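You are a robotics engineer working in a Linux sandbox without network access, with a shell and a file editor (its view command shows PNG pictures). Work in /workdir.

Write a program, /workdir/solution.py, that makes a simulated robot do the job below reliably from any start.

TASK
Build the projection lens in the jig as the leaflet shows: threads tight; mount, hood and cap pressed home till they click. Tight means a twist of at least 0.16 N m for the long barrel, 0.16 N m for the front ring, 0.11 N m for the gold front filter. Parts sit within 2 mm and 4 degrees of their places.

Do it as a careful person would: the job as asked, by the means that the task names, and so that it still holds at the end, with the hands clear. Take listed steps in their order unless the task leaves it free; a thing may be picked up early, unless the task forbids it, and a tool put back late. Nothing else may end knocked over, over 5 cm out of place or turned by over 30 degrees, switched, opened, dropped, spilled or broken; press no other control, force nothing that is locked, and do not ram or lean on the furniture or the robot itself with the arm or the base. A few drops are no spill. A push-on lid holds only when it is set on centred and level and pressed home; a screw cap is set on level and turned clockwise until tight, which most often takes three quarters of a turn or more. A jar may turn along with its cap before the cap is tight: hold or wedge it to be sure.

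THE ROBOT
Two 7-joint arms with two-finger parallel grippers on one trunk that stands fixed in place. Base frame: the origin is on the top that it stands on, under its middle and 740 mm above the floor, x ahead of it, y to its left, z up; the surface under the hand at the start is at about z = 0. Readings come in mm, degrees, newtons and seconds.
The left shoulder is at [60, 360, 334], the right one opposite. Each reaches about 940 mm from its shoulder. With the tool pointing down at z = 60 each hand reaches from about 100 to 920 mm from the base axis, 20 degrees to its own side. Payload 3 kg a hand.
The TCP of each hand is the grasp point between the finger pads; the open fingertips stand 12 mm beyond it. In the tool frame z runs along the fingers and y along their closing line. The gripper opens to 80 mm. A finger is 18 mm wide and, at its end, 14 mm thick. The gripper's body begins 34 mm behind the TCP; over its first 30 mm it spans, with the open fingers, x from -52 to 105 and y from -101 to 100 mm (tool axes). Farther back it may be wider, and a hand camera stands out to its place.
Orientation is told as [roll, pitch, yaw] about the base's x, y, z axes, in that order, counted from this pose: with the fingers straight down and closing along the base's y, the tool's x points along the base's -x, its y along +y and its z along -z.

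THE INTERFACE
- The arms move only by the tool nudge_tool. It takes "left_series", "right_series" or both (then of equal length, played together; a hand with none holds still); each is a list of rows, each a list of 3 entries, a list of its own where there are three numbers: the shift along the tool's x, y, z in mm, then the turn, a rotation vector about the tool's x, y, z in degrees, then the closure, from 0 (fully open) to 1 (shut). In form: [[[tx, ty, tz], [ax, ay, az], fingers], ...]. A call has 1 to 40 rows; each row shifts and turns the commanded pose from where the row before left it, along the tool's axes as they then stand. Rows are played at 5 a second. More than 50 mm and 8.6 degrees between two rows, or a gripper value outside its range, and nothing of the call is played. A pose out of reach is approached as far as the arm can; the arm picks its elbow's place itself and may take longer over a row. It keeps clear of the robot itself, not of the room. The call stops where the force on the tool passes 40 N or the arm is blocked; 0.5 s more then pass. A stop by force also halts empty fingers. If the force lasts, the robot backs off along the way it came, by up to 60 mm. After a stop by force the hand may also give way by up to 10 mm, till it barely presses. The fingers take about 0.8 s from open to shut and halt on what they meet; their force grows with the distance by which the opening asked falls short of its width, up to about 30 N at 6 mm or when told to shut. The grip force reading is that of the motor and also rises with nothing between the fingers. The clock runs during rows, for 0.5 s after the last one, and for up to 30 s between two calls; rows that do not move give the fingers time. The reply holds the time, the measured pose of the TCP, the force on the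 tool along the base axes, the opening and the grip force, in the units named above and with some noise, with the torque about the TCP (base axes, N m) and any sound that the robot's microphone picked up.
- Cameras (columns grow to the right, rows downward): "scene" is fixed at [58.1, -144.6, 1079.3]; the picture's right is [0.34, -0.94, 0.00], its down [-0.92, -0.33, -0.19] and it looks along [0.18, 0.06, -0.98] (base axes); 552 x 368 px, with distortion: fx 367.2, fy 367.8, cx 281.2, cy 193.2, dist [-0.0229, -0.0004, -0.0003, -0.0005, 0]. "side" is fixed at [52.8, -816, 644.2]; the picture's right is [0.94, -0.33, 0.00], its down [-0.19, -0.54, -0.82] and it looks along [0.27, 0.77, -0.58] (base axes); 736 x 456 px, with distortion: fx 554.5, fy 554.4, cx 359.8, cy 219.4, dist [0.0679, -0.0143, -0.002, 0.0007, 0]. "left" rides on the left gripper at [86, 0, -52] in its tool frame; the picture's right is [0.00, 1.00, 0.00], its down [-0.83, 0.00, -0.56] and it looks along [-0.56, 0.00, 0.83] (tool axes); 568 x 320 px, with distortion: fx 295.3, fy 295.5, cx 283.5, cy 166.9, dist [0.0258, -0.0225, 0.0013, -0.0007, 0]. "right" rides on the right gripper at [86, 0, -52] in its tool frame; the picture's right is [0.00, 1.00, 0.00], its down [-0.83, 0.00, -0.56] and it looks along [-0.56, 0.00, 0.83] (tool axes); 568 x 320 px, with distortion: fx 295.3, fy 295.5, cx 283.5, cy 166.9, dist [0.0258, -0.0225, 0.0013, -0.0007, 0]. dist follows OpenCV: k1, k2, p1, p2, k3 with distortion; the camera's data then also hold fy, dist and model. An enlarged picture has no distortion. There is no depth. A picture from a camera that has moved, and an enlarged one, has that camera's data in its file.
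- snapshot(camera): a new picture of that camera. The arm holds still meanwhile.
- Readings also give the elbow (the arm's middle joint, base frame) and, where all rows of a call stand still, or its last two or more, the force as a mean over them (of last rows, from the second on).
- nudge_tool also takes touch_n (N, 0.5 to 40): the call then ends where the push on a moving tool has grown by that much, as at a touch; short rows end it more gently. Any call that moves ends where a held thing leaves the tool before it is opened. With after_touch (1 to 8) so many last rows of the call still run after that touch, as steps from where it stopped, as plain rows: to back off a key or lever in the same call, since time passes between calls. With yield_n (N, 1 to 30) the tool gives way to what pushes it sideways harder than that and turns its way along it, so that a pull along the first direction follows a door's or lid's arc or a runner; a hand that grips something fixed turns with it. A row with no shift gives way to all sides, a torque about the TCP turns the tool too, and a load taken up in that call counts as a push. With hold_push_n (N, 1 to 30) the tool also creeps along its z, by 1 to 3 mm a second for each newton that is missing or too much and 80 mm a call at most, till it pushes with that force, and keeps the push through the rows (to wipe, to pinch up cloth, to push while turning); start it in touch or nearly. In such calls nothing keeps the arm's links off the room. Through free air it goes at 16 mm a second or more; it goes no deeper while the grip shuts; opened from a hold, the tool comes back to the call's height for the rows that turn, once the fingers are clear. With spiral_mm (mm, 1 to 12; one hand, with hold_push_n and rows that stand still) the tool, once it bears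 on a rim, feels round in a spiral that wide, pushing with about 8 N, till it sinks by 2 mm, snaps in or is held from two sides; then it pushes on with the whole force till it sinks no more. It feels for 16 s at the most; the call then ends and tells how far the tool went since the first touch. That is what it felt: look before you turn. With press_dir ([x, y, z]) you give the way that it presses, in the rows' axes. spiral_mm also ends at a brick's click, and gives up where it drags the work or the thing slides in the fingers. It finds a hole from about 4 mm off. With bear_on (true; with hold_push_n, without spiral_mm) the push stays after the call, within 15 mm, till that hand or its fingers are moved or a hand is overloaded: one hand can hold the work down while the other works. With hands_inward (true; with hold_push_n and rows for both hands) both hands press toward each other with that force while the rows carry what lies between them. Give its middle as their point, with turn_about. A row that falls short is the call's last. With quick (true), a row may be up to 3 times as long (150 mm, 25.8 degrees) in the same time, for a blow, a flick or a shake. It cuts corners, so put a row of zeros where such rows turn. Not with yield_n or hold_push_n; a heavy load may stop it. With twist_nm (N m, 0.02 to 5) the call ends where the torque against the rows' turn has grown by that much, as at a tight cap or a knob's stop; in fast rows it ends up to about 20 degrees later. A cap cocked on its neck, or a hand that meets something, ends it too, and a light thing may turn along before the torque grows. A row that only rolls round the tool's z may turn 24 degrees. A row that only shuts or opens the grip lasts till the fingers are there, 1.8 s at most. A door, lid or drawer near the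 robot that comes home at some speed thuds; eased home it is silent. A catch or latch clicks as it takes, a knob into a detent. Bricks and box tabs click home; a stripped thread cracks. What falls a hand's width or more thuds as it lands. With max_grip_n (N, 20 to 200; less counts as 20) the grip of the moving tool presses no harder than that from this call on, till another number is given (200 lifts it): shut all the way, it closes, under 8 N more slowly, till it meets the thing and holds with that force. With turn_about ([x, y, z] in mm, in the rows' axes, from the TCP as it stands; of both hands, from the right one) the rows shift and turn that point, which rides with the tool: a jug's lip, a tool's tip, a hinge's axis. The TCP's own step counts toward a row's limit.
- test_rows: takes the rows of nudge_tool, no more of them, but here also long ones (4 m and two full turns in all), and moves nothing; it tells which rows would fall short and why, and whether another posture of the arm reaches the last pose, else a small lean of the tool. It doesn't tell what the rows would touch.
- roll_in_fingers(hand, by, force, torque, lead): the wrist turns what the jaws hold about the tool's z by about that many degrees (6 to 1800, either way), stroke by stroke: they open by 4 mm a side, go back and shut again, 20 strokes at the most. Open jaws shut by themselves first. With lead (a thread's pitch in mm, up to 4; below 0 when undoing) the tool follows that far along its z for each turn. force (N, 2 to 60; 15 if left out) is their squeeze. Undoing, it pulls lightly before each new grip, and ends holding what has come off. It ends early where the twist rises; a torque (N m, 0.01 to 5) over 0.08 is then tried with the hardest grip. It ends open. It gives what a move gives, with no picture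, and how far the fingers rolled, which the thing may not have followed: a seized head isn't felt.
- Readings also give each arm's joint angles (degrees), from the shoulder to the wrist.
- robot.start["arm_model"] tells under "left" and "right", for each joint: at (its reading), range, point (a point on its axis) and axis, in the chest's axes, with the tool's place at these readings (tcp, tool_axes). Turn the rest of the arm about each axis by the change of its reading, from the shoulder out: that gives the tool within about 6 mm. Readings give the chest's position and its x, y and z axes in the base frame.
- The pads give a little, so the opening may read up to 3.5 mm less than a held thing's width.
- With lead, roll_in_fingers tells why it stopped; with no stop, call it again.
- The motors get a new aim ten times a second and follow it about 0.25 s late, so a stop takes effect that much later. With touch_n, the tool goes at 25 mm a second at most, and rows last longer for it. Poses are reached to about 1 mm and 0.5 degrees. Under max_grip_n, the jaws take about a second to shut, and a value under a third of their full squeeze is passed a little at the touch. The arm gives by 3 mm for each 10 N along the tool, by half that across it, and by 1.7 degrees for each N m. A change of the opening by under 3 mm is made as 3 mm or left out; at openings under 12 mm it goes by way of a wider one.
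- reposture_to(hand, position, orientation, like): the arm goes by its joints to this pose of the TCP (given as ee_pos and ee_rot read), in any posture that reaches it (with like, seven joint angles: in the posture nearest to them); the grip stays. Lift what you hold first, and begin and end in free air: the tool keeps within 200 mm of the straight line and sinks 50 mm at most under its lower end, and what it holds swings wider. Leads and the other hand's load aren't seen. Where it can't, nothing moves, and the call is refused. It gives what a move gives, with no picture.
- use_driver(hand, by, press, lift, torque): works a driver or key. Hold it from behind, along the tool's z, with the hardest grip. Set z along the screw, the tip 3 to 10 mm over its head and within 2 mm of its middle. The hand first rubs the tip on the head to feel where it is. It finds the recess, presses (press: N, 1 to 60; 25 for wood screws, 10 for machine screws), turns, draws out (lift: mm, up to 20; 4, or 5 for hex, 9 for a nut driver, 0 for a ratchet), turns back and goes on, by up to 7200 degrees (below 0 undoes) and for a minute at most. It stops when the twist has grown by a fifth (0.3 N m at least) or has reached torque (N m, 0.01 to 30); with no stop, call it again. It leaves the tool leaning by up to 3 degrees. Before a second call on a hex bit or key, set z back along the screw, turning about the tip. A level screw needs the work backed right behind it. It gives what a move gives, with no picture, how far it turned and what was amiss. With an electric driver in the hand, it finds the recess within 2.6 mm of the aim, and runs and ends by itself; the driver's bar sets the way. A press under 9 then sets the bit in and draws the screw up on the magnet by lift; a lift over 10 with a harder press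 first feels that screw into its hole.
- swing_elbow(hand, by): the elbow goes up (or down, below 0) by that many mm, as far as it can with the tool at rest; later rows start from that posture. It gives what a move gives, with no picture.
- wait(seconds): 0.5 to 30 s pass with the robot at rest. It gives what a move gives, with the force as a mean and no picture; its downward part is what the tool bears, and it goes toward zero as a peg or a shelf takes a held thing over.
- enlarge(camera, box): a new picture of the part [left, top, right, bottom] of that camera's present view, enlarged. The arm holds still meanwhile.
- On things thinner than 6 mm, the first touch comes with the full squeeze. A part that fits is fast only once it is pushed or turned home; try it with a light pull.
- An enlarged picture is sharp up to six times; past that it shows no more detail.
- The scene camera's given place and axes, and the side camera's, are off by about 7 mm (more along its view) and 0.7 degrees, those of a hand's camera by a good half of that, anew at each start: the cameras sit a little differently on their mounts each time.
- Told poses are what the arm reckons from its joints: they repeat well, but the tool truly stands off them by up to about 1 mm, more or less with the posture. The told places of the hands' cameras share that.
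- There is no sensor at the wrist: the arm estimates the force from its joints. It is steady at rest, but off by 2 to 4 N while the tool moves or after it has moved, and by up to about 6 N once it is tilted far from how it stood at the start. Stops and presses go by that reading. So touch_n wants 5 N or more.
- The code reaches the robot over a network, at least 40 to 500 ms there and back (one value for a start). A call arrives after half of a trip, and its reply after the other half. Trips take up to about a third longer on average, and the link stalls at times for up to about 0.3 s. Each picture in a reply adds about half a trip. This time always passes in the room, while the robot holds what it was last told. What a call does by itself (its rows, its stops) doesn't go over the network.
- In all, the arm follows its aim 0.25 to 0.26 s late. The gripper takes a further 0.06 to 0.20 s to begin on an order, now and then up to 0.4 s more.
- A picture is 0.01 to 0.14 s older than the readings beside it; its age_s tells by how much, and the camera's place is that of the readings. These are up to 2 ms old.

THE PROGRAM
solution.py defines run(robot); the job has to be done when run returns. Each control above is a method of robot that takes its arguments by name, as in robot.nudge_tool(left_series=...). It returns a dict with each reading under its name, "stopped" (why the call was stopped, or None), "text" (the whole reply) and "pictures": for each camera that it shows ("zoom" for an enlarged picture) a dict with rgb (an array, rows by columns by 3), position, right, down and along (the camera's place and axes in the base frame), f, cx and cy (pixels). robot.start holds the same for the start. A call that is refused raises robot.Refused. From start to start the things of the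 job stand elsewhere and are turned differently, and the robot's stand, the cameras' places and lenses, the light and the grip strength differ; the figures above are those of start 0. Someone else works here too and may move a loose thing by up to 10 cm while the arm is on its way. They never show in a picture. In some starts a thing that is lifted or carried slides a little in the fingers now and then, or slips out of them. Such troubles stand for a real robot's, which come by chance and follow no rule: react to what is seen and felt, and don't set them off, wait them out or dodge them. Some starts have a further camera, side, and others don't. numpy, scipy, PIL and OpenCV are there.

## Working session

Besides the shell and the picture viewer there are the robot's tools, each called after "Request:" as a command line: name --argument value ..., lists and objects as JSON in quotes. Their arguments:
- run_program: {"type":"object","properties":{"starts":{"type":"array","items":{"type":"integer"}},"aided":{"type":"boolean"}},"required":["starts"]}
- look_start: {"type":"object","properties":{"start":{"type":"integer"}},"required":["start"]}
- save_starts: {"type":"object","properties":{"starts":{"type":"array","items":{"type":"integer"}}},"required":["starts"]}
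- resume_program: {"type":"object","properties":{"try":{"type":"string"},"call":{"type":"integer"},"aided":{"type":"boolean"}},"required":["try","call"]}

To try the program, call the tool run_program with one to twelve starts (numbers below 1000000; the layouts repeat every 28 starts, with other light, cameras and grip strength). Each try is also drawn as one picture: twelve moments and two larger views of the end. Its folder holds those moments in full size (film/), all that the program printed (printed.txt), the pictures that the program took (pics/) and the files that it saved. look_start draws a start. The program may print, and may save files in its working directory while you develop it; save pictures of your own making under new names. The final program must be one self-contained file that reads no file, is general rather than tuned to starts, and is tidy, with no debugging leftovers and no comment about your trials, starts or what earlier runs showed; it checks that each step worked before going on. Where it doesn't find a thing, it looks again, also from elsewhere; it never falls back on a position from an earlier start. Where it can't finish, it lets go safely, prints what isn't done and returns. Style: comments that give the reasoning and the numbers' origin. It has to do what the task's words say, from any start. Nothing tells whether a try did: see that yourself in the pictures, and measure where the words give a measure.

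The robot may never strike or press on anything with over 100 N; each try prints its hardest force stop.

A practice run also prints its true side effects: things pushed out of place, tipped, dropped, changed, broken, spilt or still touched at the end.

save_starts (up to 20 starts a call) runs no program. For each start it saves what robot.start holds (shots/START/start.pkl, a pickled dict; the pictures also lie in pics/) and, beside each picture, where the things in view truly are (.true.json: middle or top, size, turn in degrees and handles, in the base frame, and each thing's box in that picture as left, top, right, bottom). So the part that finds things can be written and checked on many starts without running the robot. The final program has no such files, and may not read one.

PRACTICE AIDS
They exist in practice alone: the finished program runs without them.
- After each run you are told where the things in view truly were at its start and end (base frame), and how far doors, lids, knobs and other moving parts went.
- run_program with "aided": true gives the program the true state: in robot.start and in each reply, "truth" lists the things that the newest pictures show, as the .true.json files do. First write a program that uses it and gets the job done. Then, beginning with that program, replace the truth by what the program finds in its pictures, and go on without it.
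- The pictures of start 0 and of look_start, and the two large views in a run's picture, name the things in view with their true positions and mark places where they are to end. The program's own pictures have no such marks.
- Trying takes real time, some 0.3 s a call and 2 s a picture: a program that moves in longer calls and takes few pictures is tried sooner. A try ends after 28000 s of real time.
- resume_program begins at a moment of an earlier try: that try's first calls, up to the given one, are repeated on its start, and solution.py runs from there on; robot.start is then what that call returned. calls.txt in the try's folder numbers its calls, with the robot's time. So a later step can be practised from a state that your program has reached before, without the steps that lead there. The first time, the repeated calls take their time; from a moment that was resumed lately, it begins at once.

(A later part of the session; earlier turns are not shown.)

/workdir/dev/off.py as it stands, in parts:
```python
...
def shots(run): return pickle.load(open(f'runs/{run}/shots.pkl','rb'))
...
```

```bash
cd /workdir; sed -n 1,290p dev/p5_job.py
```

```text
# --------------------------------------------------------------------------- the job

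PARK = (500.0, 480.0, 350.0)                    # left hand; the right one mirrors y
# x, y and lean of the left hand's views from z = 330. Mirrored, they cover the table as far as the hands reach.
VIEWS = ((540, 330, 20), (420, 400, 36), (300, 140, 40), (470, 40, 25))
MORE_VIEWS = ((600, 250, 15), (540, 500, 22), (300, 520, 42), (300, 60, 45))
# Distance from the TCP, yaw inward from the arm's bearing, and lean of the views that calibrate a camera on the jig.
JIG_VIEWS = ((150, -45, 0), (62, -90, 0), (62, 0, 0), (120, 0, 25), (62, 90, 0), (120, 110, 25), (150, 135, 0), (62, 180, 0))
GAP = 16.0                                      # the open jaws are so much wider than the part
TIGHT = 0.24                                    # half as much again as asked; at about 0.3 the mount's catch lets go
SAG = 0.3                                       # pressing down, the arm yields outward by this share of what it yields upward
STAND_UP_LEAN = 45.0                            # half of the quarter turn, so that the palm clears the table at both ends


class Hold:
    """A part in a hand."""

    def __init__(self, arm, thing):
        self.arm, self.part, self.origin = arm, thing.part, (thing, arm.aim)
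        self.yaw, self.lean = thing.pose[3] - arm.aim[3], round(arm.aim[4])
        self.foot = (thing.pose[:3] - arm.at) @ arm.axes * [1, 0, 1]        # closing has centred it between the fingers
        self.points = (thing.hull() - thing.pose[:3]) @ arm.axes + self.foot

    def pose(self, foot, yaw):
        """The hand's pose that puts the part's foot there."""
        pose = np.r_[foot, yaw, self.lean]
        return shifted(pose, -tool_axes(pose) @ self.foot)

    def stand_up(self):
        """From now on, poses hold the barrel upright on its flange."""
        flange = [-BARREL.height / 2, 0, LYING_BARREL.grip + BARREL.height / 2 * math.sin(math.radians(BARREL_DIP))]
        self.foot = self.foot + flange @ tool_axes([0, 0, 0, 0, self.lean])
        self.part, self.lean = BARREL, self.lean - 90 - BARREL_DIP


def grasps(thing, arm):
    """Grasps on a thing, each with the cost of the extra handling that it brings. Close to an arm's base a hand
    has to lean; the part is then moved to a free place and taken anew from straight above."""
    part, found = thing.part, []
    if part is LYING_BARREL:
        for turn, lean in itertools.product((0, 180), (0, 25, STAND_UP_LEAN, 52, -20)):
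            yaw = thing.pose[3] + turn
            # A leaning palm has to hang over the barrel's end.
            place = thing.pose[:2] + 30 * np.sign(lean) * unit(yaw)
            found.append((0 if (turn, lean) == (0, STAND_UP_LEAN) else 60 + abs(lean), np.r_[place, thing.pose[2] + part.grip, yaw, lean]))
    else:
        for yaw, lean in itertools.product(range(0, 360, 15), (0, 25, 35, 45, 52, -12, -24)):
            corner = TIP * math.cos(math.radians(lean)) + 9 * abs(math.sin(math.radians(lean)))    # the fingers' lowest edge
            found.append((60 * (lean != 0) + abs(lean), np.r_[thing.pose[:2], thing.pose[2] + part.grip + corner - TIP, yaw, lean]))
    for cost, pose in found:
        pose[3], wound = arm.yaw_near(pose[:2], pose[3])
        wrist = np.linalg.norm(backed(pose, 207)[:2] - arm.base)
        if 255 < wrist < 810:
            other_shoulder = np.linalg.norm(pose[:2] - arm.base * [1, -1])
            yield cost + 0.06 * wound + 0.2 * max(0, 290 - wrist, wrist - 700) + 0.3 * max(0, 330 - other_shoulder), pose


def look_back(part):
    """How far the hand stands back from a grasp for the camera to see the whole part."""
    return 75.0 if part is LYING_BARREL else part.height - part.grip + 40


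def room_for(room, arm, thing, grasp):
    """Least room around the open hand as it goes from that look to the grasp."""
    poses = [backed(grasp, mm) for mm in np.linspace(0, look_back(thing.part), 4)]
    return room.clearance(arm, poses, min(80, thing.part.width + GAP), without=thing)


class Job:
    def __init__(self, robot):
        self.robot = Listener(robot)
        self.arms = [Arm(self.robot, name) for name in ("left", "right")]
        self.room = Room()
        self.working = None         # the arm that is not parked
        self.hold = None
        self.placed = []            # the parts in the jig
        self.lost = []              # those that have left the hand other than into their places
        self.doubted = None         # a thing that turned out not to be what the last survey took it for
        self.done = 0               # how many of them are fastened and checked
        self.drift = np.zeros(2)    # how far the top of the lens stands off the jig's middle
        self.tries = 0

    # ----------------------------------------------------------------------- moving

    def route(self, arm, goal, then=()):
        """A clear way to the goal, from which the arm also reaches the poses that follow; or None."""
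        def room(poses):
            return self.room.clearance(arm, poses, arm.width, self.hold and self.hold.points)
        need = min(10.0, room([arm.aim, goal]) - 1)
        for way in arm.ways(goal):
            if room(densified([arm.aim, *way], 15, 10)) > need:
                short = arm.falls_short([*way, *then])
                if not short:
                    return way
                if short[0] >= len(way) - 1:        # it is the goal itself, so no other way will do
                    break
        return None

    def move(self, arm, *poses, step=40.0):
        arrived = arm.line(*poses, step=step)
        self.check_hold()
        if not arrived:
            raise Mishap(f"the {arm.name} arm was stopped: {arm.reply['stopped'] or 'out of reach'}")

    def travel(self, arm, goal):
        way = self.route(arm, goal)
        if way is None:
            raise Mishap(f"there is no clear way for the {arm.name} arm")
        self.move(arm, *way)

    def park(self, arm):
        goal = np.array([PARK[0], PARK[1] * arm.side, PARK[2], 0, 0])
        way = self.room.jig is not None and self.route(arm, goal)
        self.move(arm, *(way or [raised(arm.aim, max(arm.aim[2], 340)), goal]))

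    def use(self, arm):
        """One arm works at a time; the other waits high at its own side."""
        if self.working not in (None, arm):
            self.park(self.working)
        self.working = arm

    # ----------------------------------------------------------------------- looking

    def overviews(self, views):
        """Takes each hand through these views, and yields the arm and its picture at each."""
        tower = [] if self.room.jig is None else [np.vstack([circle(TOWER_RADIUS, z, 16)[0] + self.room.jig[:3]
                                                            for z in (0, self.room.tower)])]
        for arm in sorted(self.arms, key=lambda arm: arm is not self.working):
            self.use(arm)
            self.park(arm)
            for x, y, lean in views:
                self.move(arm, np.array([x, y * arm.side, 330.0, 0, lean]))
                yield arm, photo(arm, screens=tower)

    def set_up(self):
        """Find the table, the leaflet and the jig, and calibrate both cameras on the jig."""
        for arm in self.arms:
            self.park(arm)
        pictures = []
        for views in (VIEWS, MORE_VIEWS):
            pictures += [picture for _, picture in self.overviews(views)]
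            self.room.table, self.room.leaflet, self.room.jig = furniture(pictures)
            if self.room.jig is not None:
                break
        else:
            raise Trouble("the jig is not to be seen")
        for arm in reversed(self.arms):
            self.use(arm)
            self.calibrate(arm)
        self.room.jig = np.mean([arm.jig for arm in self.arms], 0)

    def calibrate(self, arm):
        middle, pictures = self.room.jig[:3] + [0, 0, FRAME_TOP], []
        for extra in np.array([0, -25]) + 9 * self.tries:
            for distance, turn, lean in JIG_VIEWS:
                pose = backed(np.r_[middle, bearing(middle[:2] - arm.base) - arm.side * (turn + extra), lean], distance)
                way = self.room.clearance(arm, pose, arm.width) > 10 and self.route(arm, pose)
                if way:
                    self.move(arm, *way)
                    pictures.append(photo(arm, middle, 60))
            lens, jig, error = calibrate(pictures, self.room.jig)
            if error < 0.3:
                arm.lens, arm.jig = lens, jig
                return
        raise Mishap(f"the {arm.name} camera's views of the jig do not agree")

    def survey(self):
        """Find the parts that are still loose."""
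        wanted, guesses, places = STEPS[len(self.placed):], [], []
        self.room.things = []
        # Once the whole table has been seen, a part in poor light is better guessed at than given up.
        for views, worst in ((VIEWS, 1.0), (MORE_VIEWS, 1.4)):
            for arm, picture in self.overviews(views):
                for xy, half in blobs(picture):
                    # The robot's own mast stands at the origin.
                    if half < 42 and np.linalg.norm(xy) > 60 and self.room.distance(np.r_[xy, 0]) > 0:
                        guesses += guesses_at(photo(arm, np.r_[xy, 15], 58), xy, half, wanted)
                        places.append(xy)
            things = identify(guesses, places, wanted, worst, self.doubted)
            if sum(thing.part is not None for thing in things) == len(wanted):
                break
        self.room.things, self.doubted = things, None

    def inspect(self, arm, part, foot):
        """Whether the part stands in the lens with its foot at that height. The camera looks down at about 50 degrees,
        so a part that stands too high seems nearly as far off the axis. A glint may hide a rim from one side."""
        place, top = arm.jig[:3] + [0, 0, foot], max(self.room.tower, foot + part.height)
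        for turn in (0, 60):
            self.move(arm, raised(arm.aim, arm.jig[2] + top + 40))
            if turn:
                self.move(arm, shifted(arm.aim, [0, 0, 0, turn]))
            picture = photo(arm, place + [0, 0, part.height], 1.5 * part.radius)
            if part.joint == "slide":
                off, seen = np.zeros(2), shows_near_side(picture, part, place)
            else:
                pose, score = fit(picture, part, np.r_[place, arm.jig[3]], 8, 6)
                off = pose[:2] - arm.jig[:2]
                seen = score > 0.45 and np.linalg.norm(off) < 2.8
            if seen:
                # Only loose cells can stand off the axis. The picture is about as sure as the place where one was let go.
                self.room.tower, self.drift = top, 0.6 * off * (part.joint == "stack")
                return True
        return False

    # ----------------------------------------------------------------------- taking and setting down

    def check_hold(self):
        if self.hold and abs(self.hold.arm.width - self.hold.part.width) > 2.5:
            self.lost.append(self.hold.part)
            self.hold = None
            raise Mishap(f"the {self.lost[-1].name} is no longer in the hand")

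    def approach(self, thing):
        """Choose the best grasp that an arm can get to, and go to where the camera sees the thing from there."""
        options = []
        for arm in self.arms:
            for cost, grasp in grasps(thing, arm):
                room = room_for(self.room, arm, thing, grasp)
                if room > 2:
                    # Each new try comes from another side, in case a glint or a neighbour spoilt the last.
                    other_side = 6 * math.cos(math.radians(grasp[3] + 100 * self.tries)) * (self.tries > 0)
                    options.append((cost + 3 * max(0, 14 - room) + 3 * (arm is not self.working) + other_side, arm, grasp))
        for _, arm, grasp in sorted(options, key=lambda option: option[0])[:60]:
            self.use(arm)
            arm.opening = min(80, thing.part.width + GAP)
            way = self.route(arm, backed(grasp, look_back(thing.part)), [grasp])
            # Close by the robot's own body, a pose that passed the test may still be missed by a few mm.
            if way and arm.line(*way, step=40):
                return arm, grasp
        raise Mishap(f"neither hand can get at the {thing.part.name}")

    def take(self, thing):
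        """Look at the thing again from close by, then grip it and lift it."""
        arm, grasp = self.approach(thing)
        part, before = thing.part, np.r_[thing.pose[:2], arm.jig[2], thing.pose[3]]
        picture = photo(arm, before[:3] + [0, 0, part.grip], 60 if part is LYING_BARREL else 1.7 * part.radius)
        pose, score = fit(picture, part, before, 10, 8)
        if score < 0.4:
            raise Mishap(f"the {part.name} is not where it was seen")
        if likeliest(picture, STEPS[len(self.placed):], part, pose).name != part.name:
            self.doubted = thing
            raise Mishap(f"what was taken for the {part.name} looks like another part from close by")
        turn = pose[3] - before[3] if part is LYING_BARREL else 0
        grasp = np.r_[pose[:3] + about_z(turn) @ (grasp[:3] - thing.pose[:3]), grasp[3] + turn, grasp[4]]
        thing.pose = pose
        self.move(arm, backed(grasp, look_back(part) - 12))
        if arm.feel(grasp, 2.5, BUMP) or np.linalg.norm(arm.at - grasp[:3]) > 3:
            arm.follow(1.0)
            self.move(arm, backed(arm.aim, 40))
            raise Mishap(f"the hand did not get down to the {part.name}")
        arm.grip(0)
        if abs(arm.width - part.width) > 1.5:
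            width, self.doubted = arm.width, thing
            self.let_go(arm, part)
            raise Mishap(f"the jaws closed to {width} mm, which is not the {part.name}")
        self.room.things.remove(thing)
        self.hold = Hold(arm, thing)
        self.move(arm, shifted(arm.aim, [0, 0, 30]), step=15)

    def let_go(self, arm, part):
        self.hold = None
        arm.grip(part.width + GAP)
        self.move(arm, backed(arm.aim, look_back(part)), step=20)

    def free_places(self):
        """Places for the held part, nearest first, from which it can be taken from above; with the hand's pose for each."""
        hold, arm = self.hold, self.hold.arm
        rooms = self.room, self.room.at_turn(hold.part)
        low, high = self.room.table + [[100, 100], [-100, -100]]
        places = np.stack(np.meshgrid(np.arange(low[0], high[0], 25), np.arange(low[1], high[1], 25)), -1).reshape(-1, 2)
        for xy in sorted(places, key=lambda xy: np.linalg.norm(xy - arm.at[:2])):
            if cramped(xy) or not 330 < np.linalg.norm(xy - arm.base) < 620 or self.room.distance(np.r_[xy, 0]) < 60:
                continue
            for turn in (0, 45, -45, 90, -90, 135):
                pose = hold.pose(np.r_[xy, arm.jig[2]], bearing(xy - arm.base) - arm.side * turn)
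                thing = Thing(hold.part, np.r_[xy, arm.jig[2], pose[3] + hold.yaw])
                if (self.room.clearance(arm, [backed(pose, look_back(hold.part)), shifted(pose, [0, 0, 25]), pose], 80, hold.points) > 12
                        and any(all(room_for(room, arm, thing, grasp) > 12 for room in rooms)
                                for cost, grasp in grasps(thing, arm) if cost < 12)):
                    yield thing, pose

    def set_down(self):
        """Put the held part in a free place, or failing that back where it was taken from."""
        arm = self.hold.arm
        some = itertools.islice(self.free_places(), 0, 120, 3)      # every third, since neighbours fare alike
        for thing, pose in itertools.chain(some, [self.hold.origin]):
            way = self.route(arm, shifted(pose, [0, 0, 25]), [pose])
            if way:
```

```bash
cd /workdir; sed -n 290,540p dev/p5_job.py; cat dev/tail.py; cat dev/ev.sh dev/cut.sh
```

```text
            if way:
                self.move(arm, *way)
                if not arm.feel(shifted(pose, [0, 0, 7]), 2.0, BUMP):
                    arm.feel(shifted(pose, [0, 0, -3]), 1.0, TOUCH)
                self.check_hold()
                self.room.things.append(thing)
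                self.let_go(arm, thing.part)
                return
        raise Trouble(f"there is no way to set the {self.hold.part.name} down")

    def make_room(self):
        """A part between the jig and the leaflet gets walled in as the lens grows, so it is moved out in time."""
        for thing in [thing for thing in self.room.things if thing.part]:
            later = self.room.at_turn(thing.part)
            options = [(arm, thing, grasp) for arm in self.arms for _, grasp in grasps(thing, arm)]
            if not any(room_for(later, *option) > 7 for option in options):
                now, then = (max([0] + [room_for(room, *option) for option in options]) for room in (self.room, later))
                if now > then + 3:
                    self.take(thing)
                    self.set_down()

    def loose(self, part):
        return [thing for thing in self.room.things if thing.part and thing.part.name == part.name]

    def fetch(self, part):
        """Ends with the part upright in a hand that points straight down."""
        for _ in range(5):
            if not self.loose(part):
                raise Mishap(f"the {part.name} is not to be seen")
            self.take(min(self.loose(part), key=lambda thing: np.linalg.norm(thing.pose[:2] - self.working.at[:2])))
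            hold = self.hold
            if hold.part is not LYING_BARREL and hold.lean == 0:
                return
            if hold.part is LYING_BARREL and hold.lean == STAND_UP_LEAN and abs(wrap(hold.yaw)) < 10:
                hold.stand_up()
            self.set_down()
        raise Mishap(f"the {part.name} could not be taken from above")

    # ----------------------------------------------------------------------- putting on

    def lower(self, part):
        """Lower the held part into its place. It is twisted to and fro on the way: sliding friction then leaves
        it free to find its way in. The last stroke is clockwise, so that it never works against a thread."""
        hold, arm = self.hold, self.hold.arm
        axis, rest, top = arm.jig[:2], arm.jig[2] + part.seat + part.travel, arm.jig[2] + max(self.room.tower, FRAME_TOP)
        if part.joint == "screw":
            # A thread pulls its part to the middle. A hand that still held it would lever the mount out of its catch.
            lowest = min(rest + 2, (rest + top) / 2)
        else:
            # The palm must stay above the barrel, so the narrow rings are let go on it and slide the rest of the way.
            lowest = max(rest - 3, top - 28 - part.grip)
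        yaw, swing, stroke = bearing(axis - arm.base) - 45 * arm.side - 48, 96, 12
        if part is MOUNT:
            yaw, swing, stroke = yaw + wrap(arm.jig[3] - hold.yaw - yaw, 90) - 1.5, 3, 1

        def descent(off, start):
            # The cells have about 0.7 mm of play in each other. Each is drawn to the axis as it sinks in, or that would add up.
            shares = [(z, np.interp(z, [rest, max(rest + 1, min(start, top))], [0, 1])) for z in np.arange(lowest, start + 0.5)]
            return [hold.pose(np.r_[axis + share * off, z], yaw + swing * abs(wrap(i, 2 * stroke)) / stroke)
                    for i, (z, share) in enumerate(shares)][::-1]

        off, start, reached = self.drift, top + 4, math.inf
        others = [self.drift + 1.8 * unit(angle) for angle in (0, 180, 90, 270)]
        self.travel(arm, shifted(descent(off, start)[0], [0, 0, 14]))
        while True:
            poses = descent(off, start)
            self.move(arm, poses[0], step=8)
            touched = not arm.play(poses[1:], touch_n=TOUCH)
            self.check_hold()
            foot = arm.at + arm.axes @ hold.foot
            if not touched or foot[2] < max(rest + 1.5, lowest + 1):
                return
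            if foot[2] < reached - 0.3:         # a chamfer has steered the hand toward the hole; go on from there
                off, start, reached = foot[:2] - axis, foot[2], foot[2]
            elif others:
                self.move(arm, shifted(arm.aim, [0, 0, 3]))
                off, start = others.pop(), foot[2] + 3
            else:
                self.move(arm, hold.pose(np.r_[foot[:2], top + 18], arm.aim[3]), step=5)
                raise Mishap(f"the {part.name} catches {foot[2] - rest:.1f} mm above its place")

    def take_off(self, hold, grasp):
        """Take a part that sits badly back off the lens, if it is still where it was let go."""
        arm = hold.arm
        self.move(arm, shifted(grasp, [0, 0, 25]))
        if not arm.feel(shifted(grasp, [0, 0, 1]), 2.0, BUMP):
            arm.grip(0)
            if abs(arm.width - hold.part.width) < 1.5:
                self.hold = hold
            else:
                arm.grip(80)
        self.move(arm, raised(arm.aim, arm.jig[2] + max(self.room.tower, FRAME_TOP) + hold.part.grip + 25), step=8)

    def put_on(self, part):
        if part in self.lost and not self.loose(part):      # what slips out above the lens may fall into its place
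            arm = self.working
            self.travel(arm, np.r_[arm.jig[:2], self.room.tower + part.height + 40, arm.yaw_near(arm.jig[:2], 0)[0], 0])
            if self.inspect(arm, part, part.seat + part.travel):
                return
        self.fetch(part)
        self.lower(part)
        hold, self.hold = self.hold, None
        arm, grasp = hold.arm, hold.arm.aim
        arm.grip(part.width + GAP)
        if not self.inspect(arm, part, part.seat + part.travel):
            self.lost.append(part)
            self.take_off(hold, grasp)
            raise Mishap(f"the {part.name} is not seated")

    # ----------------------------------------------------------------------- fastening

    def over_lens(self, arm, z):
        return np.r_[arm.jig[:2], arm.jig[2] + z, arm.aim[3], 0]

    def screw(self, arm, part):
        """Turn the part with a light grip until it has twice in a row refused to follow a firm twist."""
        rolled = firm = 0
        for _ in range(16):
            self.move(arm, self.over_lens(arm, part.seat + part.grip + 2), step=15)
            turned, met = arm.roll(720, 6, TIGHT)
            arm.grip(part.width + GAP)
            rolled += turned
            firm = firm + 1 if met and turned < 30 else 0
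            if firm == 2:
                return
            if rolled > 360 * (part.travel / PITCH + 4):
                break
        raise Trouble(f"the {part.name} does not come tight")

    def press(self, arm, start, idle, limit, upright=None):
        """Press down from that pose, step by step, till a catch clicks or is passed (they are 1.3 mm deep) or the force
        is at the limit. Tells where the hand got to. A sideways push of 3 N on top of the lens springs the mount's
        catch, so the arm's sag is made up for, and a hand that grips the lens is steered to where that stands upright."""
        snaps, inward = self.robot.snaps, -unit(bearing(start[:2] - arm.base))
        steer, touched = np.zeros(2), None
        for z in start[2] - np.arange(0, 18, 1.2):
            sag = 0.0 if touched is None else SAG * (arm.at[2] - z)
            if not arm.play([raised(shifted(start, steer + sag * inward), z)]) or self.robot.snaps > snaps:
                break
            if arm.force[2] - idle > limit or (touched is not None and touched - arm.at[2] > 1.1):
                break
            if touched is None and arm.force[2] - idle > 2.5:
                touched = arm.at[2]
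            if upright is not None:
                steer += 0.6 * (upright - arm.at)[:2]
        reached = arm.at
        arm.play([raised(start, reached[2])] * 2)
        return reached

    def push_home(self, arm, part, lift):
        """Grip the part where it stands and press it home; tells whether a catch clicked. One that has sprung only
        takes again once it has been lifted by 3 mm. The mount's pocket is 5 mm deep."""
        rings = max((ring.seat + ring.height for ring in self.placed if ring.joint == "slide"), default=0)
        self.move(arm, self.over_lens(arm, max(part.seat + 1 + part.grip, rings + 3.5 + TIP)), step=15)     # they would slide
        arm.grip(0)
        snaps, start, upright, idle = self.robot.snaps, arm.aim, arm.at, arm.force[2]
        for lift in (lift, True, True):
            for rise in range(2, 8 * lift):
                arm.play([shifted(start, [0, 0, rise])])
                if arm.at[2] - upright[2] > 3:
                    break
            reached = self.press(arm, shifted(start, [0, 0, 1.3 if lift else -1.2]), idle, 24, upright)    # the pads slip at about 28 N
            if self.robot.snaps > snaps:
                break
            # Pressed flat on its seat, the lens has drawn the hand to where it truly stands upright.
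            start, upright = shifted(start, reached - upright), reached
        arm.grip(part.width + GAP)
        return self.robot.snaps > snaps

    def thumb(self, arm, part):
        """Press on the part's rim with both fingertips, which bear more force than a grip does."""
        top = part.seat + 1.5 + part.height + TIP
        self.move(arm, self.over_lens(arm, top + 8))
        arm.grip(2 * part.rims[0][0] - 16)
        self.move(arm, self.over_lens(arm, top + 1.5), step=5)
        self.press(arm, arm.aim, arm.force[2], 33)      # one step short of the 40 N that stop a call
        self.move(arm, self.over_lens(arm, top + 8))
        arm.grip(part.width + GAP)

    def latch(self, arm, fresh):
        """Go on until every catch in the lens has been heard to click and not to spring since. A twist or a
        sideways load on the tall lens easily springs the mount's catch. fresh: the top part is yet to be pressed home."""
        top = [part for part in self.placed if part.joint != "slide"][-1]
        wanted = sum(part.joint == "click" for part in self.placed)
        # The cap's catch may be too weak to lift the lens by.
        for attempt, handle in enumerate([top, HOOD if top is CAP else top] * 4):
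            if self.robot.snaps - self.robot.pops >= wanted:
                return
            if not self.push_home(arm, handle, attempt > 0 or not fresh):
                self.thumb(arm, top)
        if self.robot.snaps - self.robot.pops < wanted:
            raise Trouble("a catch does not click")

    def fasten(self, part):
        arm = self.working
        if part.joint == "screw":
            self.screw(arm, part)
        if part.joint != "stack":               # loose cells are no handle to lift the mount by
            self.latch(arm, part.joint == "click")
        self.room.tower -= part.travel
        if part.travel and not self.inspect(arm, part, part.seat):
            raise Trouble(f"the {part.name} is not home")

    # ----------------------------------------------------------------------- the whole

    def build(self):
        surveyed = False
        for part in STEPS:
            for self.tries in range(8):
                try:
                    if any(arm.jig is None for arm in self.arms):
                        self.set_up()
                    if self.hold:
                        self.set_down()
                    if not surveyed:
                        self.survey()
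                        surveyed = True
                    if len(self.placed) == self.done:
                        if self.tries < 3:      # it must not use up the tries of the part that is due
                            self.make_room()
                        self.put_on(part)
                        self.placed.append(part)
                    self.fasten(part)
                    break
                except Mishap as mishap:
                    print(f"{mishap}; looking again")
                    surveyed = False
            else:
                raise Trouble(f"the {part.name} could not be put on")
            self.done += 1

    def withdraw(self):
        if self.hold:
            self.set_down()
        if self.working:
            self.park(self.working)


def run(robot):
    job = Job(robot)
    for stage in (job.build, job.withdraw):
        try:
            stage()
        except (Trouble, robot.Refused) as trouble:
            print(f"Stopped: {trouble}.")
    left = [part.name for part in STEPS[job.done:]]
    print("Not done: " + ", ".join(left) + "." if left else "The lens is built.")


# ---- development only
import pickle, time, traceback, resource
LOG = open('log.txt', 'w')
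SHOTS = []
def fmt(x):
    if isinstance(x, np.ndarray): return str(np.round(x, 1).tolist())
    if isinstance(x, (float, np.floating)): return '%.2f' % x
    if isinstance(x, Part): return x.name + ('_' if x is LYING_BARREL else '')
    if isinstance(x, Arm): return x.name[0].upper()
    if isinstance(x, Thing): return '<%s %s>' % (fmt(x.part), fmt(x.pose))
    if isinstance(x, (tuple, list)): return '(' + ', '.join(fmt(y) for y in x) + ')'
    if isinstance(x, (Picture, Job)): return ''
    return str(x)
def log(*a): print(*[fmt(x) for x in a], file=LOG, flush=True)
STATE = dict(stage='', truth=None, n=0, t=0)
class Spy:
    def __init__(self, robot): self.r, self.start, self.Refused = robot, robot.start, robot.Refused
    def __getattr__(self, name):
        def call(**k):
            if STATE['n'] > 5000: raise RuntimeError('too many calls')
            r = getattr(self.r, name)(**k); STATE['n'] += 1; STATE['t'] = r.get('time_s', STATE['t'])
            if name == 'enlarge':
                STATE['truth'] = r.get('truth'); STATE['data'] = r['pictures']['zoom']
                if r.get('heard'): log('      HEARD in enlarge', r['heard'])
            elif name == 'snapshot': pass
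            elif name == 'test_rows':
                if 'every row is in reach' not in r['text']: log('      test:', r['text'][:110].replace('\n', ' '))
            else:
                h = k.get('hand') or ('left' if 'left_series' in k else 'right'); rows = k.get(h + '_series', [])
                opts = {a: b for a, b in k.items() if 'series' not in a and a != 'hand'}
                log('     #%d t%.0f' % (STATE['n'], STATE['t']), h[0], name[:4], len(rows), opts or '', np.array(r[h + '_ee_pos']), np.array(r[h + '_ee_rot']), 'F', np.array(r[h + '_ft_force']),
                    'T', r[h + '_torque'], 'w', r[h + '_grip_width'], r.get('fingers rolled', ''), 'HEARD ' + str(r['heard']) if r.get('heard') else '', (r['stopped'] or '')[:60], 'SHORT' if 'out of reach' in r['text'] else '')
            return r
        return call
def spy(owner, name, show=True):
    inner = getattr(owner, name)
    def outer(*a, **k):
        log('>', name, *a[1:]); old, STATE['stage'] = STATE['stage'], name
        try: out = inner(*a, **k)
        except Trouble as e: log('!!', name, e); raise
        finally: STATE['stage'] = old
        if out is not None: log('  <', name, out)
        if name == 'survey': log('  things', a[0].room.things)
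        if name == 'calibrate': log('  cal', np.round(a[1].lens, 2).tolist(), a[1].jig)
        if name == 'take': log('  hold', a[0].hold.foot, a[0].hold.yaw, a[0].hold.lean); inhand(a[0], 'lifted')
        if name == 'fasten': log('  clicks', a[0].robot.snaps - a[0].robot.pops)
        return out
    setattr(owner, name, outer)
for _n in ('set_up', 'calibrate', 'survey', 'inspect', 'approach', 'take', 'set_down', 'lower', 'put_on', 'screw', 'thumb', 'push_home', 'take_off', 'fasten', 'withdraw'): spy(Job, _n)
_photo = photo
def photo(arm, around=None, half=None, screens=(), tag=None):
    p = _photo(arm, around, half, screens); tag = tag or STATE['stage']
    if tag not in ('set_up', 'calibrate') and (tag != 'survey' or JOB[0].placed):
        SHOTS.append(dict(tag=tag, n=STATE['n'], arm=arm.name, data=STATE['data'], lens=arm.lens, jig=arm.jig, at=arm.at, axes=arm.axes, width=arm.width, truth=STATE['truth'], around=around,
                          placed=len(JOB[0].placed), foot=JOB[0].hold.foot if JOB[0].hold else None))
    if STATE['truth'] and around is not None and tag not in ('survey', 'calibrate'):
        t = min(STATE['truth'], key=lambda t: np.linalg.norm(np.array(t['centre']) - around))
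        log('     truth', t['name'], t['centre'], t['foot_top_z'], 'yaw', t.get('yaw'), 'tilt', t.get('tilt'), 'rel', (np.array(t['centre']) - arm.at) @ arm.axes)
    return p
_fit = fit
def fit(picture, part, near, reach, turn=180.0):
    pose, score = _fit(picture, part, near, reach, turn)
    if STATE['stage'] not in ('survey', 'likeliest'): log('     fit', part, pose, score, 'misfit', misfit(picture, part, pose, score))
    return pose, score
_likeliest = likeliest
def likeliest(*a):
    old, STATE['stage'] = STATE['stage'], 'likeliest'
    try: return _likeliest(*a)
    finally: STATE['stage'] = old
def inhand(job, tag):
    if INHAND and job.hold: photo(job.hold.arm, job.hold.arm.at + job.hold.arm.axes @ [10, 0, 8], 40, tag=tag)
_travel = Job.travel
def travel(self, arm, goal):
    _travel(self, arm, goal); inhand(self, 'hover')
Job.travel = travel
_feel = Arm.feel
def feel(self, pose, step, force):
    out = _feel(self, pose, step, force)
    if not out and np.linalg.norm(self.at - pose[:3]) > 3: log('!! short', self.reply['text'][:900].replace('\n', ' '))
    return out
Arm.feel = feel
JOB = []
_init = Job.__init__
def init(self, robot): _init(self, robot); JOB.append(self)
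Job.__init__ = init
_run = run
def run(robot):
    try: _run(Spy(robot))
    except Exception: log(traceback.format_exc()); print(traceback.format_exc()[-200:])
    finally: pickle.dump(SHOTS, open('shots.pkl', 'wb')); print('calls', STATE['n'], 'time', STATE['t'], 'MB', resource.getrusage(resource.RUSAGE_SELF).ru_maxrss // 1024)
INHAND = True
#!/bin/sh
# ev.sh RUN [from] : events only
awk -v p="${2:-set_up}" '$0~p{f=1} f' runs/$1/log.txt | grep "HEARD\|^!!\|  cal \|> put_on\|> screw\|> thumb\|> push_home\|> take_off\|> set_down\|> survey\| roll " | sed "s/^ *//; s/{.*}//; s/\] \[.*) w [0-9.]*/]/; s/ t[0-9]* / /; s/, / /g; s/  */ /g; s/ nudg [0-9]*//; s/ roll 0/ roll/; s/ it has come off.*/ OFF/; s/ the twist at.*/ TW/; s/ stopped in.*//; s/HEARD //; s/> put_on /\n/; s/> push_home.*True/LP/; s/> push_home.*False/P/; s/> thumb.*/TH/; s/> screw.*/SCREW/; s/ *$//" | tr '\n' '|' | sed 's/||/\n/g'; echo
#!/bin/sh
# cut.sh RUN 'start pattern' [lines] : compact log from that pattern on
awk -v p="$2" '$0~p{f=1} f' runs/$1/log.txt | grep -v "test:\|things (" | sed "s/stopped in row//; s/the force on the tool.*/force/; s/{.touch_n.: \([0-9]*\).0}/tch\1/; s/^ *//; s/ yaw.*tilt/ tilt/; s/ t[0-9]* / /; s/nudg //; s/{.by.: \([0-9.]*\), .force.: \([0-9]*\), .torque.: \([0-9.]*\), .lead.: 1.0}/by\1 f\2 q\3/; s/ (\(left\|right\) hand)//; s/, / /g; s/  */ /g" | cut -c1-${4:-150} | head -${3:-40}
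```

```bash
cd /workdir; for f in runs/04[5-9]*/log.txt runs/05*/log.txt; do awk -v f=$f '/^     #/{p2=p1; p1=$0} /no longer in the hand/ && !seen[p1]++ {split(p2,a,/[][]/); split(p1,b,/[][]/); gsub(/runs\/|\/log.txt/,"",f); sub(/ is no longer.*/,""); sub(/!! /,""); print f, $0, "|", a[2], "->", b[2], (p1~/thud/?"thud":"")}' $f; done | cut -c1-150
```

```text
052_start121 lower the front ring | 613.7, -362.0, 47.3 -> 565.2, -284.4, 117.0 
052_start121 lower the white cap | 421.5, -448.1, 47.9 -> 409.8, -123.1, 180.1 thud
052_start122 lower the focus ring | 190.9, -224.6, 67.3 -> 200.3, -213.7, 90.0 
052_start126 lower the long barrel | 346.0, 137.7, 109.9 -> 352.7, 120.6, 220.5 
052_start126 lower the front ring | 566.3, -300.8, 48.2 -> 548.1, -265.5, 114.4 
052_start129 lower the spacer ring | 398.3, 170.8, 47.8 -> 369.6, -6.6, 111.3 
052_start129 take the gold front filter | 388.6, -309.3, 17.4 -> 388.9, -309.6, 48.1 
052_start130 lower the square mount | 346.8, 12.4, 48.7 -> 371.9, -45.3, 86.3 
053_start161 take the long barrel | 424.8, -291.1, 79.3 -> 424.2, -290.8, 110.0 
053_start161 take the gold front filter | 251.9, -294.8, 17.1 -> 251.3, -294.1, 47.1 
053_start161 lower the white cap | 324.7, -469.9, 47.2 -> 403.7, -431.2, 164.2 thud
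053_start163 lower the lens hood | 265.9, -129.6, 51.8 -> 275.6, -117.7, 211.0 
054_start170 lower the spacer ring | 300.2, 42.3, 47.8 -> 389.0, -19.4, 76.5 
054_start171 take the square mount | 180.4, 159.6, 19.5 -> 180.6, 159.1, 49.8 
054_start171 take the gold cell | 290.2, 167.4, 17.2 -> 290.9, 167.2, 46.8 
054_start172 set_down the gold cell | 289.8, 383.2, 49.6 -> 397.7, 395.1, 85.7 
054_start172 take the front ring | 287.7, -212.7, 17.7 -> 287.9, -213.4, 47.5 
054_start193 take the white cap | 347.9, -261.5, 18.0 -> 348.0, -261.5, 47.8 
054_start195 lower the square mount | 552.4, 453.9, 48.8 -> 389.2, 79.4, 52.7 
```

```bash
cd /workdir; cat dev/off.py; cat dev/x_pop.py; cat dev/x_r0.py; ls runs | tail -30 | tr '\n' ' '; ls runs/054_start170; du -sh runs; df -h /workdir | tail -1
```

```text
import pickle,json,glob,numpy as np,cv2,sys,time,os
os.chdir('/workdir')
for f in ('p0_head.py','p1_parts.py' if os.path.exists('dev/p1_parts.py') else 'tmp_consts.py','p2_motion.py','p3_vision.py','p4_survey.py'): exec(compile(open('dev/'+f).read(),f,'exec'))
def load(s): return pickle.load(open(f'runs/039_start{s}/survey.pkl','rb'))
def pic(d,lens=np.zeros(6)): return Picture(d['data'],lens,d['fingers'])
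def sheet(ims,cols,size=None,name='pics/a.png'):
    ims=[cv2.resize(np.ascontiguousarray(i).astype(np.uint8),size,interpolation=cv2.INTER_AREA) if size else i.astype(np.uint8) for i in ims]
    while len(ims)%cols: ims.append(ims[0]*0)
    cv2.imwrite(name,np.vstack([np.hstack(ims[i:i+cols]) for i in range(0,len(ims),cols)])[...,::-1])
np.set_printoptions(suppress=True,linewidth=200)
PART={p.name:p for p in STEPS}
def shots(run): return pickle.load(open(f'runs/{run}/shots.pkl','rb'))
def spic(d,extra=()):
    f=(d['at']+finger_points(d['width'])@d['axes'].T).reshape(2,-1,3)
    return Picture(d['data'],d['at'],d['axes'],d['lens'],[*f,*extra])
def draw(p,part,pose,txt='',col=(255,0,0),im=None):
    im=p.rgb.astype(np.uint8).copy() if im is None else im
    for q in p.pixel(carried(outline(part,(p.place-pose[:3])@about_z(pose[3]))[0],pose[None])[0]): cv2.circle(im,tuple(map(int,np.rint(q))),1,col,-1)
    cv2.putText(im,txt,(5,24),0,.8,(255,255,0),2); return im
_fasten = Job.fasten
def fasten(self, part):
    arm = self.working
    if part.name == 'focus ring' and self.robot.snaps - self.robot.pops == 1 and int(self.robot.start['left_ee_pos'][0] * 10) % 2:
        log('!! forced pop')
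        self.move(arm, self.over_lens(arm, 113.5), step=15); arm.grip(0); a = arm.aim
        for d in (1, 2, 3, 4, 5):
            arm.play([shifted(a, [d, 0, 0])])
            if self.robot.snaps == self.robot.pops: break
        arm.play([a]); arm.grip(71); self.move(arm, shifted(a, [0, 0, 40]))
    _fasten(self, part)
Job.fasten = fasten

# ---- resume rig
def rig(robot, jig, name='right'):
    robot.start.setdefault('arm_model', {n: dict(point=[[60, 360 * s, 0]]) for n, s in (('left', 1), ('right', -1))})
    robot.start.setdefault('chest position', [0, 0, 334])
    spy_ = Spy(robot); job = Job(spy_)
    arm = job.arms[name == 'right']; job.working = arm
    for a in job.arms: a.jig = np.array(jig, float); a.opening = a.width
    job.room.jig = np.array(jig, float); job.room.table = np.array([[-50, -700], [850, 700.]]); job.room.leaflet = np.array([650., 0, 0, 0])
    job.room.tower = 150
    return job, arm
def out(arm, p): return unit(bearing(p[:2] - arm.base))
def truth(arm, names=('square mount', 'lens hood', 'white cap')):
    r = arm.robot.snapshot(camera='scene')
    log('  TRUTH', [(t['name'], t['centre'], t['foot_top_z'], t.get('tilt')) for t in r.get('truth', []) if t['name'] in names])
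def unlatch(job, arm):
    "in grip: lever the tower until the catch lets go"
    c, start = job.robot.clicks, arm.aim
    for d in (1.0, 2.0, 3.0):
        arm.play([shifted(start, d * np.r_[out(arm, start), 0])])
        if job.robot.clicks < c: break
    arm.play([start])
def lift(arm, mm):
    start, z = arm.aim, arm.at[2]
    for up in range(2, 9):
        arm.play([shifted(start, [0, 0, up])])
        if arm.at[2] - z > mm: break
    return start
def hood_on(job, arm):
    part = HOOD; top = part.seat + 1.5 + part.height + TIP
    job.move(arm, job.over_lens(arm, top + 8)); arm.grip(42); job.move(arm, job.over_lens(arm, top + 1), step=5)
    start = arm.aim; u = out(arm, start)
    for depth in np.arange(1.3, 14, 1.3):
        arm.play([shifted(start, np.r_[-0.3 * max(0, depth - 1.5) * u, -depth])])
        if 'snap' in str(arm.reply.get('heard')) or arm.force[2] > 28: break
    print('hood', arm.reply.get('heard'), arm.force)
    job.move(arm, start, step=4); job.move(arm, job.over_lens(arm, top + 8)); arm.grip(74)
def report(tag, arm, p0, f0, seq, job):
    u = out(arm, p0); R = np.array([u, [-u[1], u[0]]]); z = np.array([s[0][2] for s in seq]); k = int(np.argmin(np.diff(z))) if len(z) > 1 else -1
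    a, b = seq[k], seq[k + 1]; g = lambda v: '%4.1f %4.1f' % tuple(R @ v[:2])
    print(tag, 'pre', g(a[0] - p0), 'Fz %4.1f' % (a[1][2] - f0[2]), '| post', g(b[0] - p0), 'dz %.1f' % (b[0][2] - a[0][2]), 'F', g(b[1] - f0), 'drot', np.round(b[2] - a[2], 1), '|', ' '.join(str(s[3]) for s in seq if s[3]), '=', job.robot.clicks)
def state(arm): return arm.at, arm.force, np.array(arm.reply[arm.name + '_ee_rot']), arm.reply.get('heard')
def regrip(job, arm, z=143, want=2):
    job.move(arm, job.over_lens(arm, z), step=15); arm.grip(0)
    if job.robot.clicks == want:
        unlatch(job, arm); arm.grip(74)
        if job.robot.clicks == want: print('  self snap or no pop'); return regrip(job, arm, z, want)
        job.move(arm, job.over_lens(arm, z), step=15); arm.grip(0)
052_start125 052_start126 052_start127 052_start128 052_start129 052_start130 053_start140 053_start148 053_start151 053_start152 053_start155 053_start159 053_start160 053_start161 053_start162 053_start163 053_start164 053_start165 054_start169 054_start170 054_start171 054_start172 054_start173 054_start179 054_start180 054_start184 054_start186 054_start193 054_start194 054_start195 calls.txt
film
film.png
log.txt
pics
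printed.txt
shots.pkl
solution.py
6.2G	runs
/dev/vda        252G  7.7G   74G  10% /
```

```bash
cd /workdir; ls runs/054_start170/film runs/054_start170/pics | head -30 | tr '\n' ' '; python3 - <<'E'
exec(open('dev/off.py').read())
for r in ('054_start170','054_start195'):
    S=shots(r); print(len(S),[ (s['tag']) for s in S][:12])
    for s in S[::-1]:
        if s['truth']:
            for t in s['truth']:
                if abs(t.get('tilt',0))>5 and 'barrel' not in t['name'] or t['foot_top_z'][0]>3: print(r,s['tag'],t)
            break
E
```

```text
runs/054_start170/film: 00_0s.png 01_33s.png 02_87s.png 03_125s.png 04_177s.png 05_275s.png 06_378s.png 07_581s.png 08_682s.png 09_802s.png 10_989s.png 11_1124s.png  runs/054_start170/pics: 000_left.json 000_left.png 000_right.json 000_right.png 000_scene.json 000_scene.png 000_side.json 000_side.png 006_zoom.json 006_zoom.png 009_zoom.json 009_zoom.png 011_zoom.json 011_zoom.png 014_zoom.json 552 ['take', 'lifted', 'hover', 'inspect', 'inspect', 'take', 'lifted', 'hover', 'inspect', 'take', 'lifted', 'survey']
054_start170 inspect {'name': 'gold lens cell', 'centre': [390.0, -20.0, 34.0], 'size': [40.0, 40.0, 16.0], 'yaw': -6.0, 'tilt': 0, 'foot_top_z': [26.0, 42.0]}
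054_start170 inspect {'name': 'spacer ring', 'centre': [354.0, 53.0, 14.0], 'size': [40.0, 40.0, 14.0], 'yaw': 158.0, 'tilt': 157, 'foot_top_z': [-3.0, 31.0]}
054_start170 inspect {'name': 'red lens cell', 'centre': [390.0, -20.0, 56.0], 'size': [40.0, 40.0, 16.0], 'yaw': 135.0, 'tilt': 0, 'foot_top_z': [47.0, 64.0]}
054_start170 inspect {'name': 'aperture stop', 'centre': [391.0, -19.0, 67.0], 'size': [40.0, 40.0, 14.0], 'yaw': -76.0, 'tilt': 0, 'foot_top_z': [59.0, 74.0]}
054_start170 inspect {'name': 'green lens cell', 'centre': [391.0, -19.0, 78.0], 'size': [40.0, 40.0, 16.0], 'yaw': 12.0, 'tilt': 0, 'foot_top_z': [69.0, 86.0]}
054_start170 inspect {'name': 'spacer ring', 'centre': [390.0, -20.0, 45.0], 'size': [40.0, 40.0, 14.0], 'yaw': 157.0, 'tilt': 0, 'foot_top_z': [38.0, 52.0]}
054_start170 inspect {'name': 'square lens mount', 'centre': [390.0, -20.0, 20.0], 'size': [54.0, 54.0, 20.0], 'yaw': -180.0, 'tilt': 0, 'foot_top_z': [10.0, 30.0]}
16 ['take', 'lifted', 'inspect', 'inspect', 'inspect', 'inspect', 'inspect', 'inspect', 'inspect', 'inspect', 'inspect', 'inspect']
054_start195 inspect {'name': 'square lens mount', 'centre': [407.0, 96.0, 25.0], 'size': [54.0, 54.0, 20.0], 'yaw': 13.0, 'tilt': 0, 'foot_top_z': [15.0, 35.0]}
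```

```bash
cd /workdir; dev/cut.sh 054_start171 '> put_on focus' 120 130 | grep -A70 'fasten focus' | head -64
```

```text
> fasten focus ring
> push_home R long barrel True
#675 r 4 [390.3 -19.9 113.7] [-0.1 0.1 50.8] F [-0.3 0.2 0.5] T (0.04 -0.36 -0.02) w 71.80 
#676 r 2 [390.4 -19.8 113.9] [0.2 -0.3 50.9] F [0.1 0.6 -0.1] T (0.15 -0.22 -0.05) w 46.20 
#677 r 1 [390.1 -20.1 114.2] [0.2 -0.3 50.9] F [0.3 0.8 -5.0] T (0.19 -0.20 -0.06) w 46.20 
#678 r 1 [390.1 -20.0 115.2] [0.2 -0.3 50.9] F [0.4 1.2 -4.3] T (0.11 -0.14 -0.08) w 46.20 
#679 r 1 [389.9 -20.0 116.0] [0.2 -0.3 50.9] F [0.7 1.8 -4.5] T (0.09 -0.13 -0.03) w 46.20 
#680 r 1 [389.9 -20.1 117.1] [0.2 -0.3 50.9] F [0.3 1.4 -4.7] T (0.02 -0.16 -0.09) w 46.20 
#681 r 1 [390.0 -19.5 114.9] [0.1 -0.3 50.9] F [0.3 1.2 -0.8] T (-0.02 -0.22 -0.02) w 46.20 
#682 r 1 [390.2 -19.3 114.8] [0.2 -0.3 50.9] F [-0.2 1.2 2.6] T (0.03 -0.23 -0.03) w 46.20 
#683 r 1 [390.3 -19.6 114.8] [0.2 -0.4 50.9] F [-0.2 2.0 4.8] T (0.04 -0.16 0.00) w 46.20 
#684 r 1 [390.6 -19.7 114.9] [0.3 -0.4 50.9] F [-0.5 1.8 7.3] T (0.02 -0.14 0.01) w 46.20 
#685 r 1 [390.2 -20.0 114.8] [0.2 -0.6 50.9] F [0.5 2.4 9.3] T (0.08 -0.20 0.10) w 46.20 
#686 r 1 [390.3 -20.1 114.7] [0.2 -0.7 50.9] F [0.2 1.9 14.4] T (0.04 -0.18 0.07) w 46.20 
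#687 r 1 [390.5 -20.0 114.4] [0.2 -0.7 50.9] F [0.1 1.6 15.9] T (0.01 -0.17 0.10) w 46.20 
#688 r 1 [390.5 -20.0 113.4] [0.3 -0.7 51.0] F [-0.9 1.8 17.3] T (-0.02 -0.13 0.19) w 46.20 
#689 r 2 [390.0 -19.9 113.8] [0.1 -0.3 51.1] F [0.7 1.3 0.0] T (0.09 -0.14 0.17) w 46.10 
#690 r 1 [390.0 -20.0 113.9] [0.1 -0.3 51.1] F [0.8 1.3 -3.1] T (0.09 -0.15 0.16) w 46.10 
#691 r 1 [390.0 -19.8 114.0] [0.1 -0.3 51.1] F [0.5 1.1 -6.2] T (0.08 -0.10 0.18) w 46.10 
#692 r 1 [389.8 -20.0 114.9] [0.1 -0.3 51.1] F [0.3 1.2 -7.8] T (0.08 -0.12 0.19) w 46.10 
#693 r 1 [389.8 -20.1 116.7] [0.2 -0.3 50.8] F [0.4 1.2 -5.7] T (0.01 -0.05 0.08) w 46.10 
#694 r 1 [390.3 -19.8 115.6] [0.2 -0.3 51.0] F [0.6 -0.6 1.3] T (0.03 -0.10 0.09) w 46.10 
#695 r 1 [390.3 -19.9 115.5] [0.3 -0.3 51.0] F [-0.2 -1.4 4.8] T (0.01 -0.08 0.11) w 46.10 
#696 r 1 [390.0 -20.0 113.7] [0.2 -0.4 51.2] F [0.7 2.7 3.4] T (-0.11 -0.03 0.11) w 46.10 
#697 r 2 [390.1 -19.8 113.7] [0.1 -0.3 51.2] F [1.2 2.8 0.1] T (-0.08 -0.04 0.10) w 46.10 
#698 r 1 [390.0 -19.9 113.8] [0.1 -0.3 51.2] F [1.2 2.5 -3.2] T (-0.05 -0.08 0.12) w 46.10 
#699 r 1 [389.9 -20.0 113.9] [0.1 -0.3 51.2] F [1.1 2.3 -6.5] T (-0.06 -0.08 0.12) w 46.10 
#700 r 1 [389.7 -20.2 114.6] [0.1 -0.3 51.2] F [0.8 2.6 -8.9] T (-0.08 -0.15 0.09) w 46.10 
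#701 r 1 [389.8 -20.3 117.0] [0.2 -0.3 50.8] F [0.2 2.7 -5.3] T (-0.05 -0.11 -0.09) w 46.10 
#702 r 1 [390.1 -19.7 115.5] [0.1 -0.4 50.9] F [0.6 1.7 2.0] T (-0.08 -0.22 -0.02) w 46.10 
#703 r 1 [390.2 -19.8 115.4] [0.2 -0.4 51.0] F [-0.5 0.0 5.2] T (0.02 -0.19 0.00) w 46.10 
#704 r 1 [389.9 -20.5 115.3] [0.3 -0.6 51.1] F [1.8 0.5 6.6] T (0.11 -0.09 -0.05) w 46.10 
#705 r 1 [389.8 -20.8 115.1] [0.4 -0.6 51.2] F [1.4 0.0 9.2] T (0.13 -0.07 -0.01) w 46.10 
#706 r 1 [389.9 -20.8 115.0] [0.3 -0.5 51.2] F [0.1 -2.6 13.2] T (0.04 -0.11 0.02) w 46.10 
#707 r 1 [389.8 -19.4 113.4] [0.0 -0.5 51.2] F [0.3 0.3 13.0] T (-0.23 -0.21 0.02) w 46.10 
#708 r 2 [389.7 -19.9 113.6] [0.2 -0.4 51.2] F [0.5 4.1 0.2] T (-0.10 -0.18 -0.03) w 46.10 
#709 r 2 [389.4 -20.2 113.2] [0.0 0.0 50.9] F [0.6 1.7 0.0] T (-0.09 -0.01 -0.15) w 62.20 
< push_home False
> thumb R long barrel
#710 r 2 [389.6 -20.4 133.5] [0.0 0.0 51.0] F [0.4 1.0 -0.9] T (0.11 -0.04 -0.11) w 62.20 
#711 r 2 [389.6 -20.4 133.4] [0.0 0.0 50.9] F [0.4 1.0 -0.9] T (0.10 -0.05 -0.12) w 30.10 
#712 r 3 [390.7 -19.7 128.0] [0.0 0.0 51.0] F [0.5 0.6 -0.2] T (0.17 -0.03 -0.17) w 30.10 
#713 r 1 [390.6 -19.8 128.0] [0.0 0.0 51.0] F [0.5 0.5 -0.2] T (0.18 -0.04 -0.17) w 30.10 
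#714 r 1 [390.8 -19.9 126.9] [0.0 0.0 51.0] F [0.4 0.6 -0.4] T (0.20 -0.08 -0.13) w 30.10 
#715 r 1 [391.0 -19.8 126.1] [0.0 0.0 51.0] F [0.2 0.6 2.7] T (0.11 -0.06 -0.07) w 30.10 
#716 r 1 [390.6 -20.1 126.1] [0.0 -0.2 51.0] F [1.1 1.1 4.6] T (0.03 -0.14 -0.07) w 30.10 
#717 r 1 [390.5 -20.0 126.0] [-0.1 -0.2 51.0] F [1.1 0.9 7.1] T (0.01 -0.16 -0.07) w 30.10 
#718 r 1 [390.6 -19.9 126.0] [-0.1 -0.2 51.0] F [0.8 0.5 9.7] T (-0.02 -0.12 -0.06) w 30.10 
#719 r 1 [390.8 -20.0 125.9] [0.0 -0.3 51.0] F [0.0 0.5 14.5] T (-0.02 -0.05 -0.06) w 30.10 
#720 r 1 [390.8 -19.7 125.5] [0.1 -0.3 51.0] F [-0.1 0.5 15.7] T (0.03 -0.02 -0.07) w 30.10 
#721 r 1 [390.3 -20.0 125.1] [0.0 -0.2 51.0] F [0.6 -0.1 1.0] T (0.17 0.03 -0.20) w 30.10 1: force
#722 r 2 [390.3 -20.1 125.1] [0.0 -0.2 51.0] F [1.1 0.2 -0.5] T (0.17 0.02 -0.20) w 30.10 
#723 r 2 [390.1 -20.5 133.0] [0.0 -0.2 51.0] F [0.8 0.6 -1.4] T (0.04 0.03 -0.08) w 30.10 
#724 r 2 [390.2 -20.5 133.0] [0.0 -0.2 51.0] F [0.8 0.7 -1.4] T (0.05 0.02 -0.07) w 62.20 
> push_home R long barrel True
#725 r 3 [390.6 -19.9 113.8] [0.0 -0.2 51.0] F [-0.3 0.7 -0.1] T (0.12 -0.15 -0.17) w 62.20 
#726 r 2 [390.4 -19.9 113.8] [-0.1 0.1 51.1] F [-0.3 0.8 0.3] T (0.04 -0.16 -0.12) w 46.10 
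#727 r 1 [390.4 -19.8 114.2] [0.0 0.1 51.1] F [0.7 0.1 -4.5] T (0.14 -0.12 -0.16) w 46.10 
#728 r 1 [390.8 -19.5 116.3] [0.0 -0.1 51.1] F [2.2 0.6 -3.0] T (0.19 -0.09 -0.18) w 46.10 
#729 r 1 [390.9 -19.6 116.3] [0.1 -0.1 51.1] F [1.9 0.6 -3.8] T (0.20 -0.07 -0.18) w 46.10 
#730 r 1 [390.8 -19.7 116.7] [0.1 0.0 51.0] F [1.1 0.2 -5.5] T (0.21 -0.03 -0.19) w 46.10 
#731 r 1 [390.6 -20.0 118.5] [0.1 -0.1 51.0] F [1.0 0.6 -5.5] T (0.23 -0.10 -0.16) w 46.10 
#732 r 1 [390.7 -19.5 114.9] [0.0 0.0 51.1] F [0.3 1.0 -2.5] T (0.07 -0.16 -0.07) w 46.10 
#733 r 1 [390.8 -19.4 114.8] [0.0 0.0 51.1] F [-0.1 0.6 2.2] T (0.06 -0.15 -0.07) w 46.10 
```

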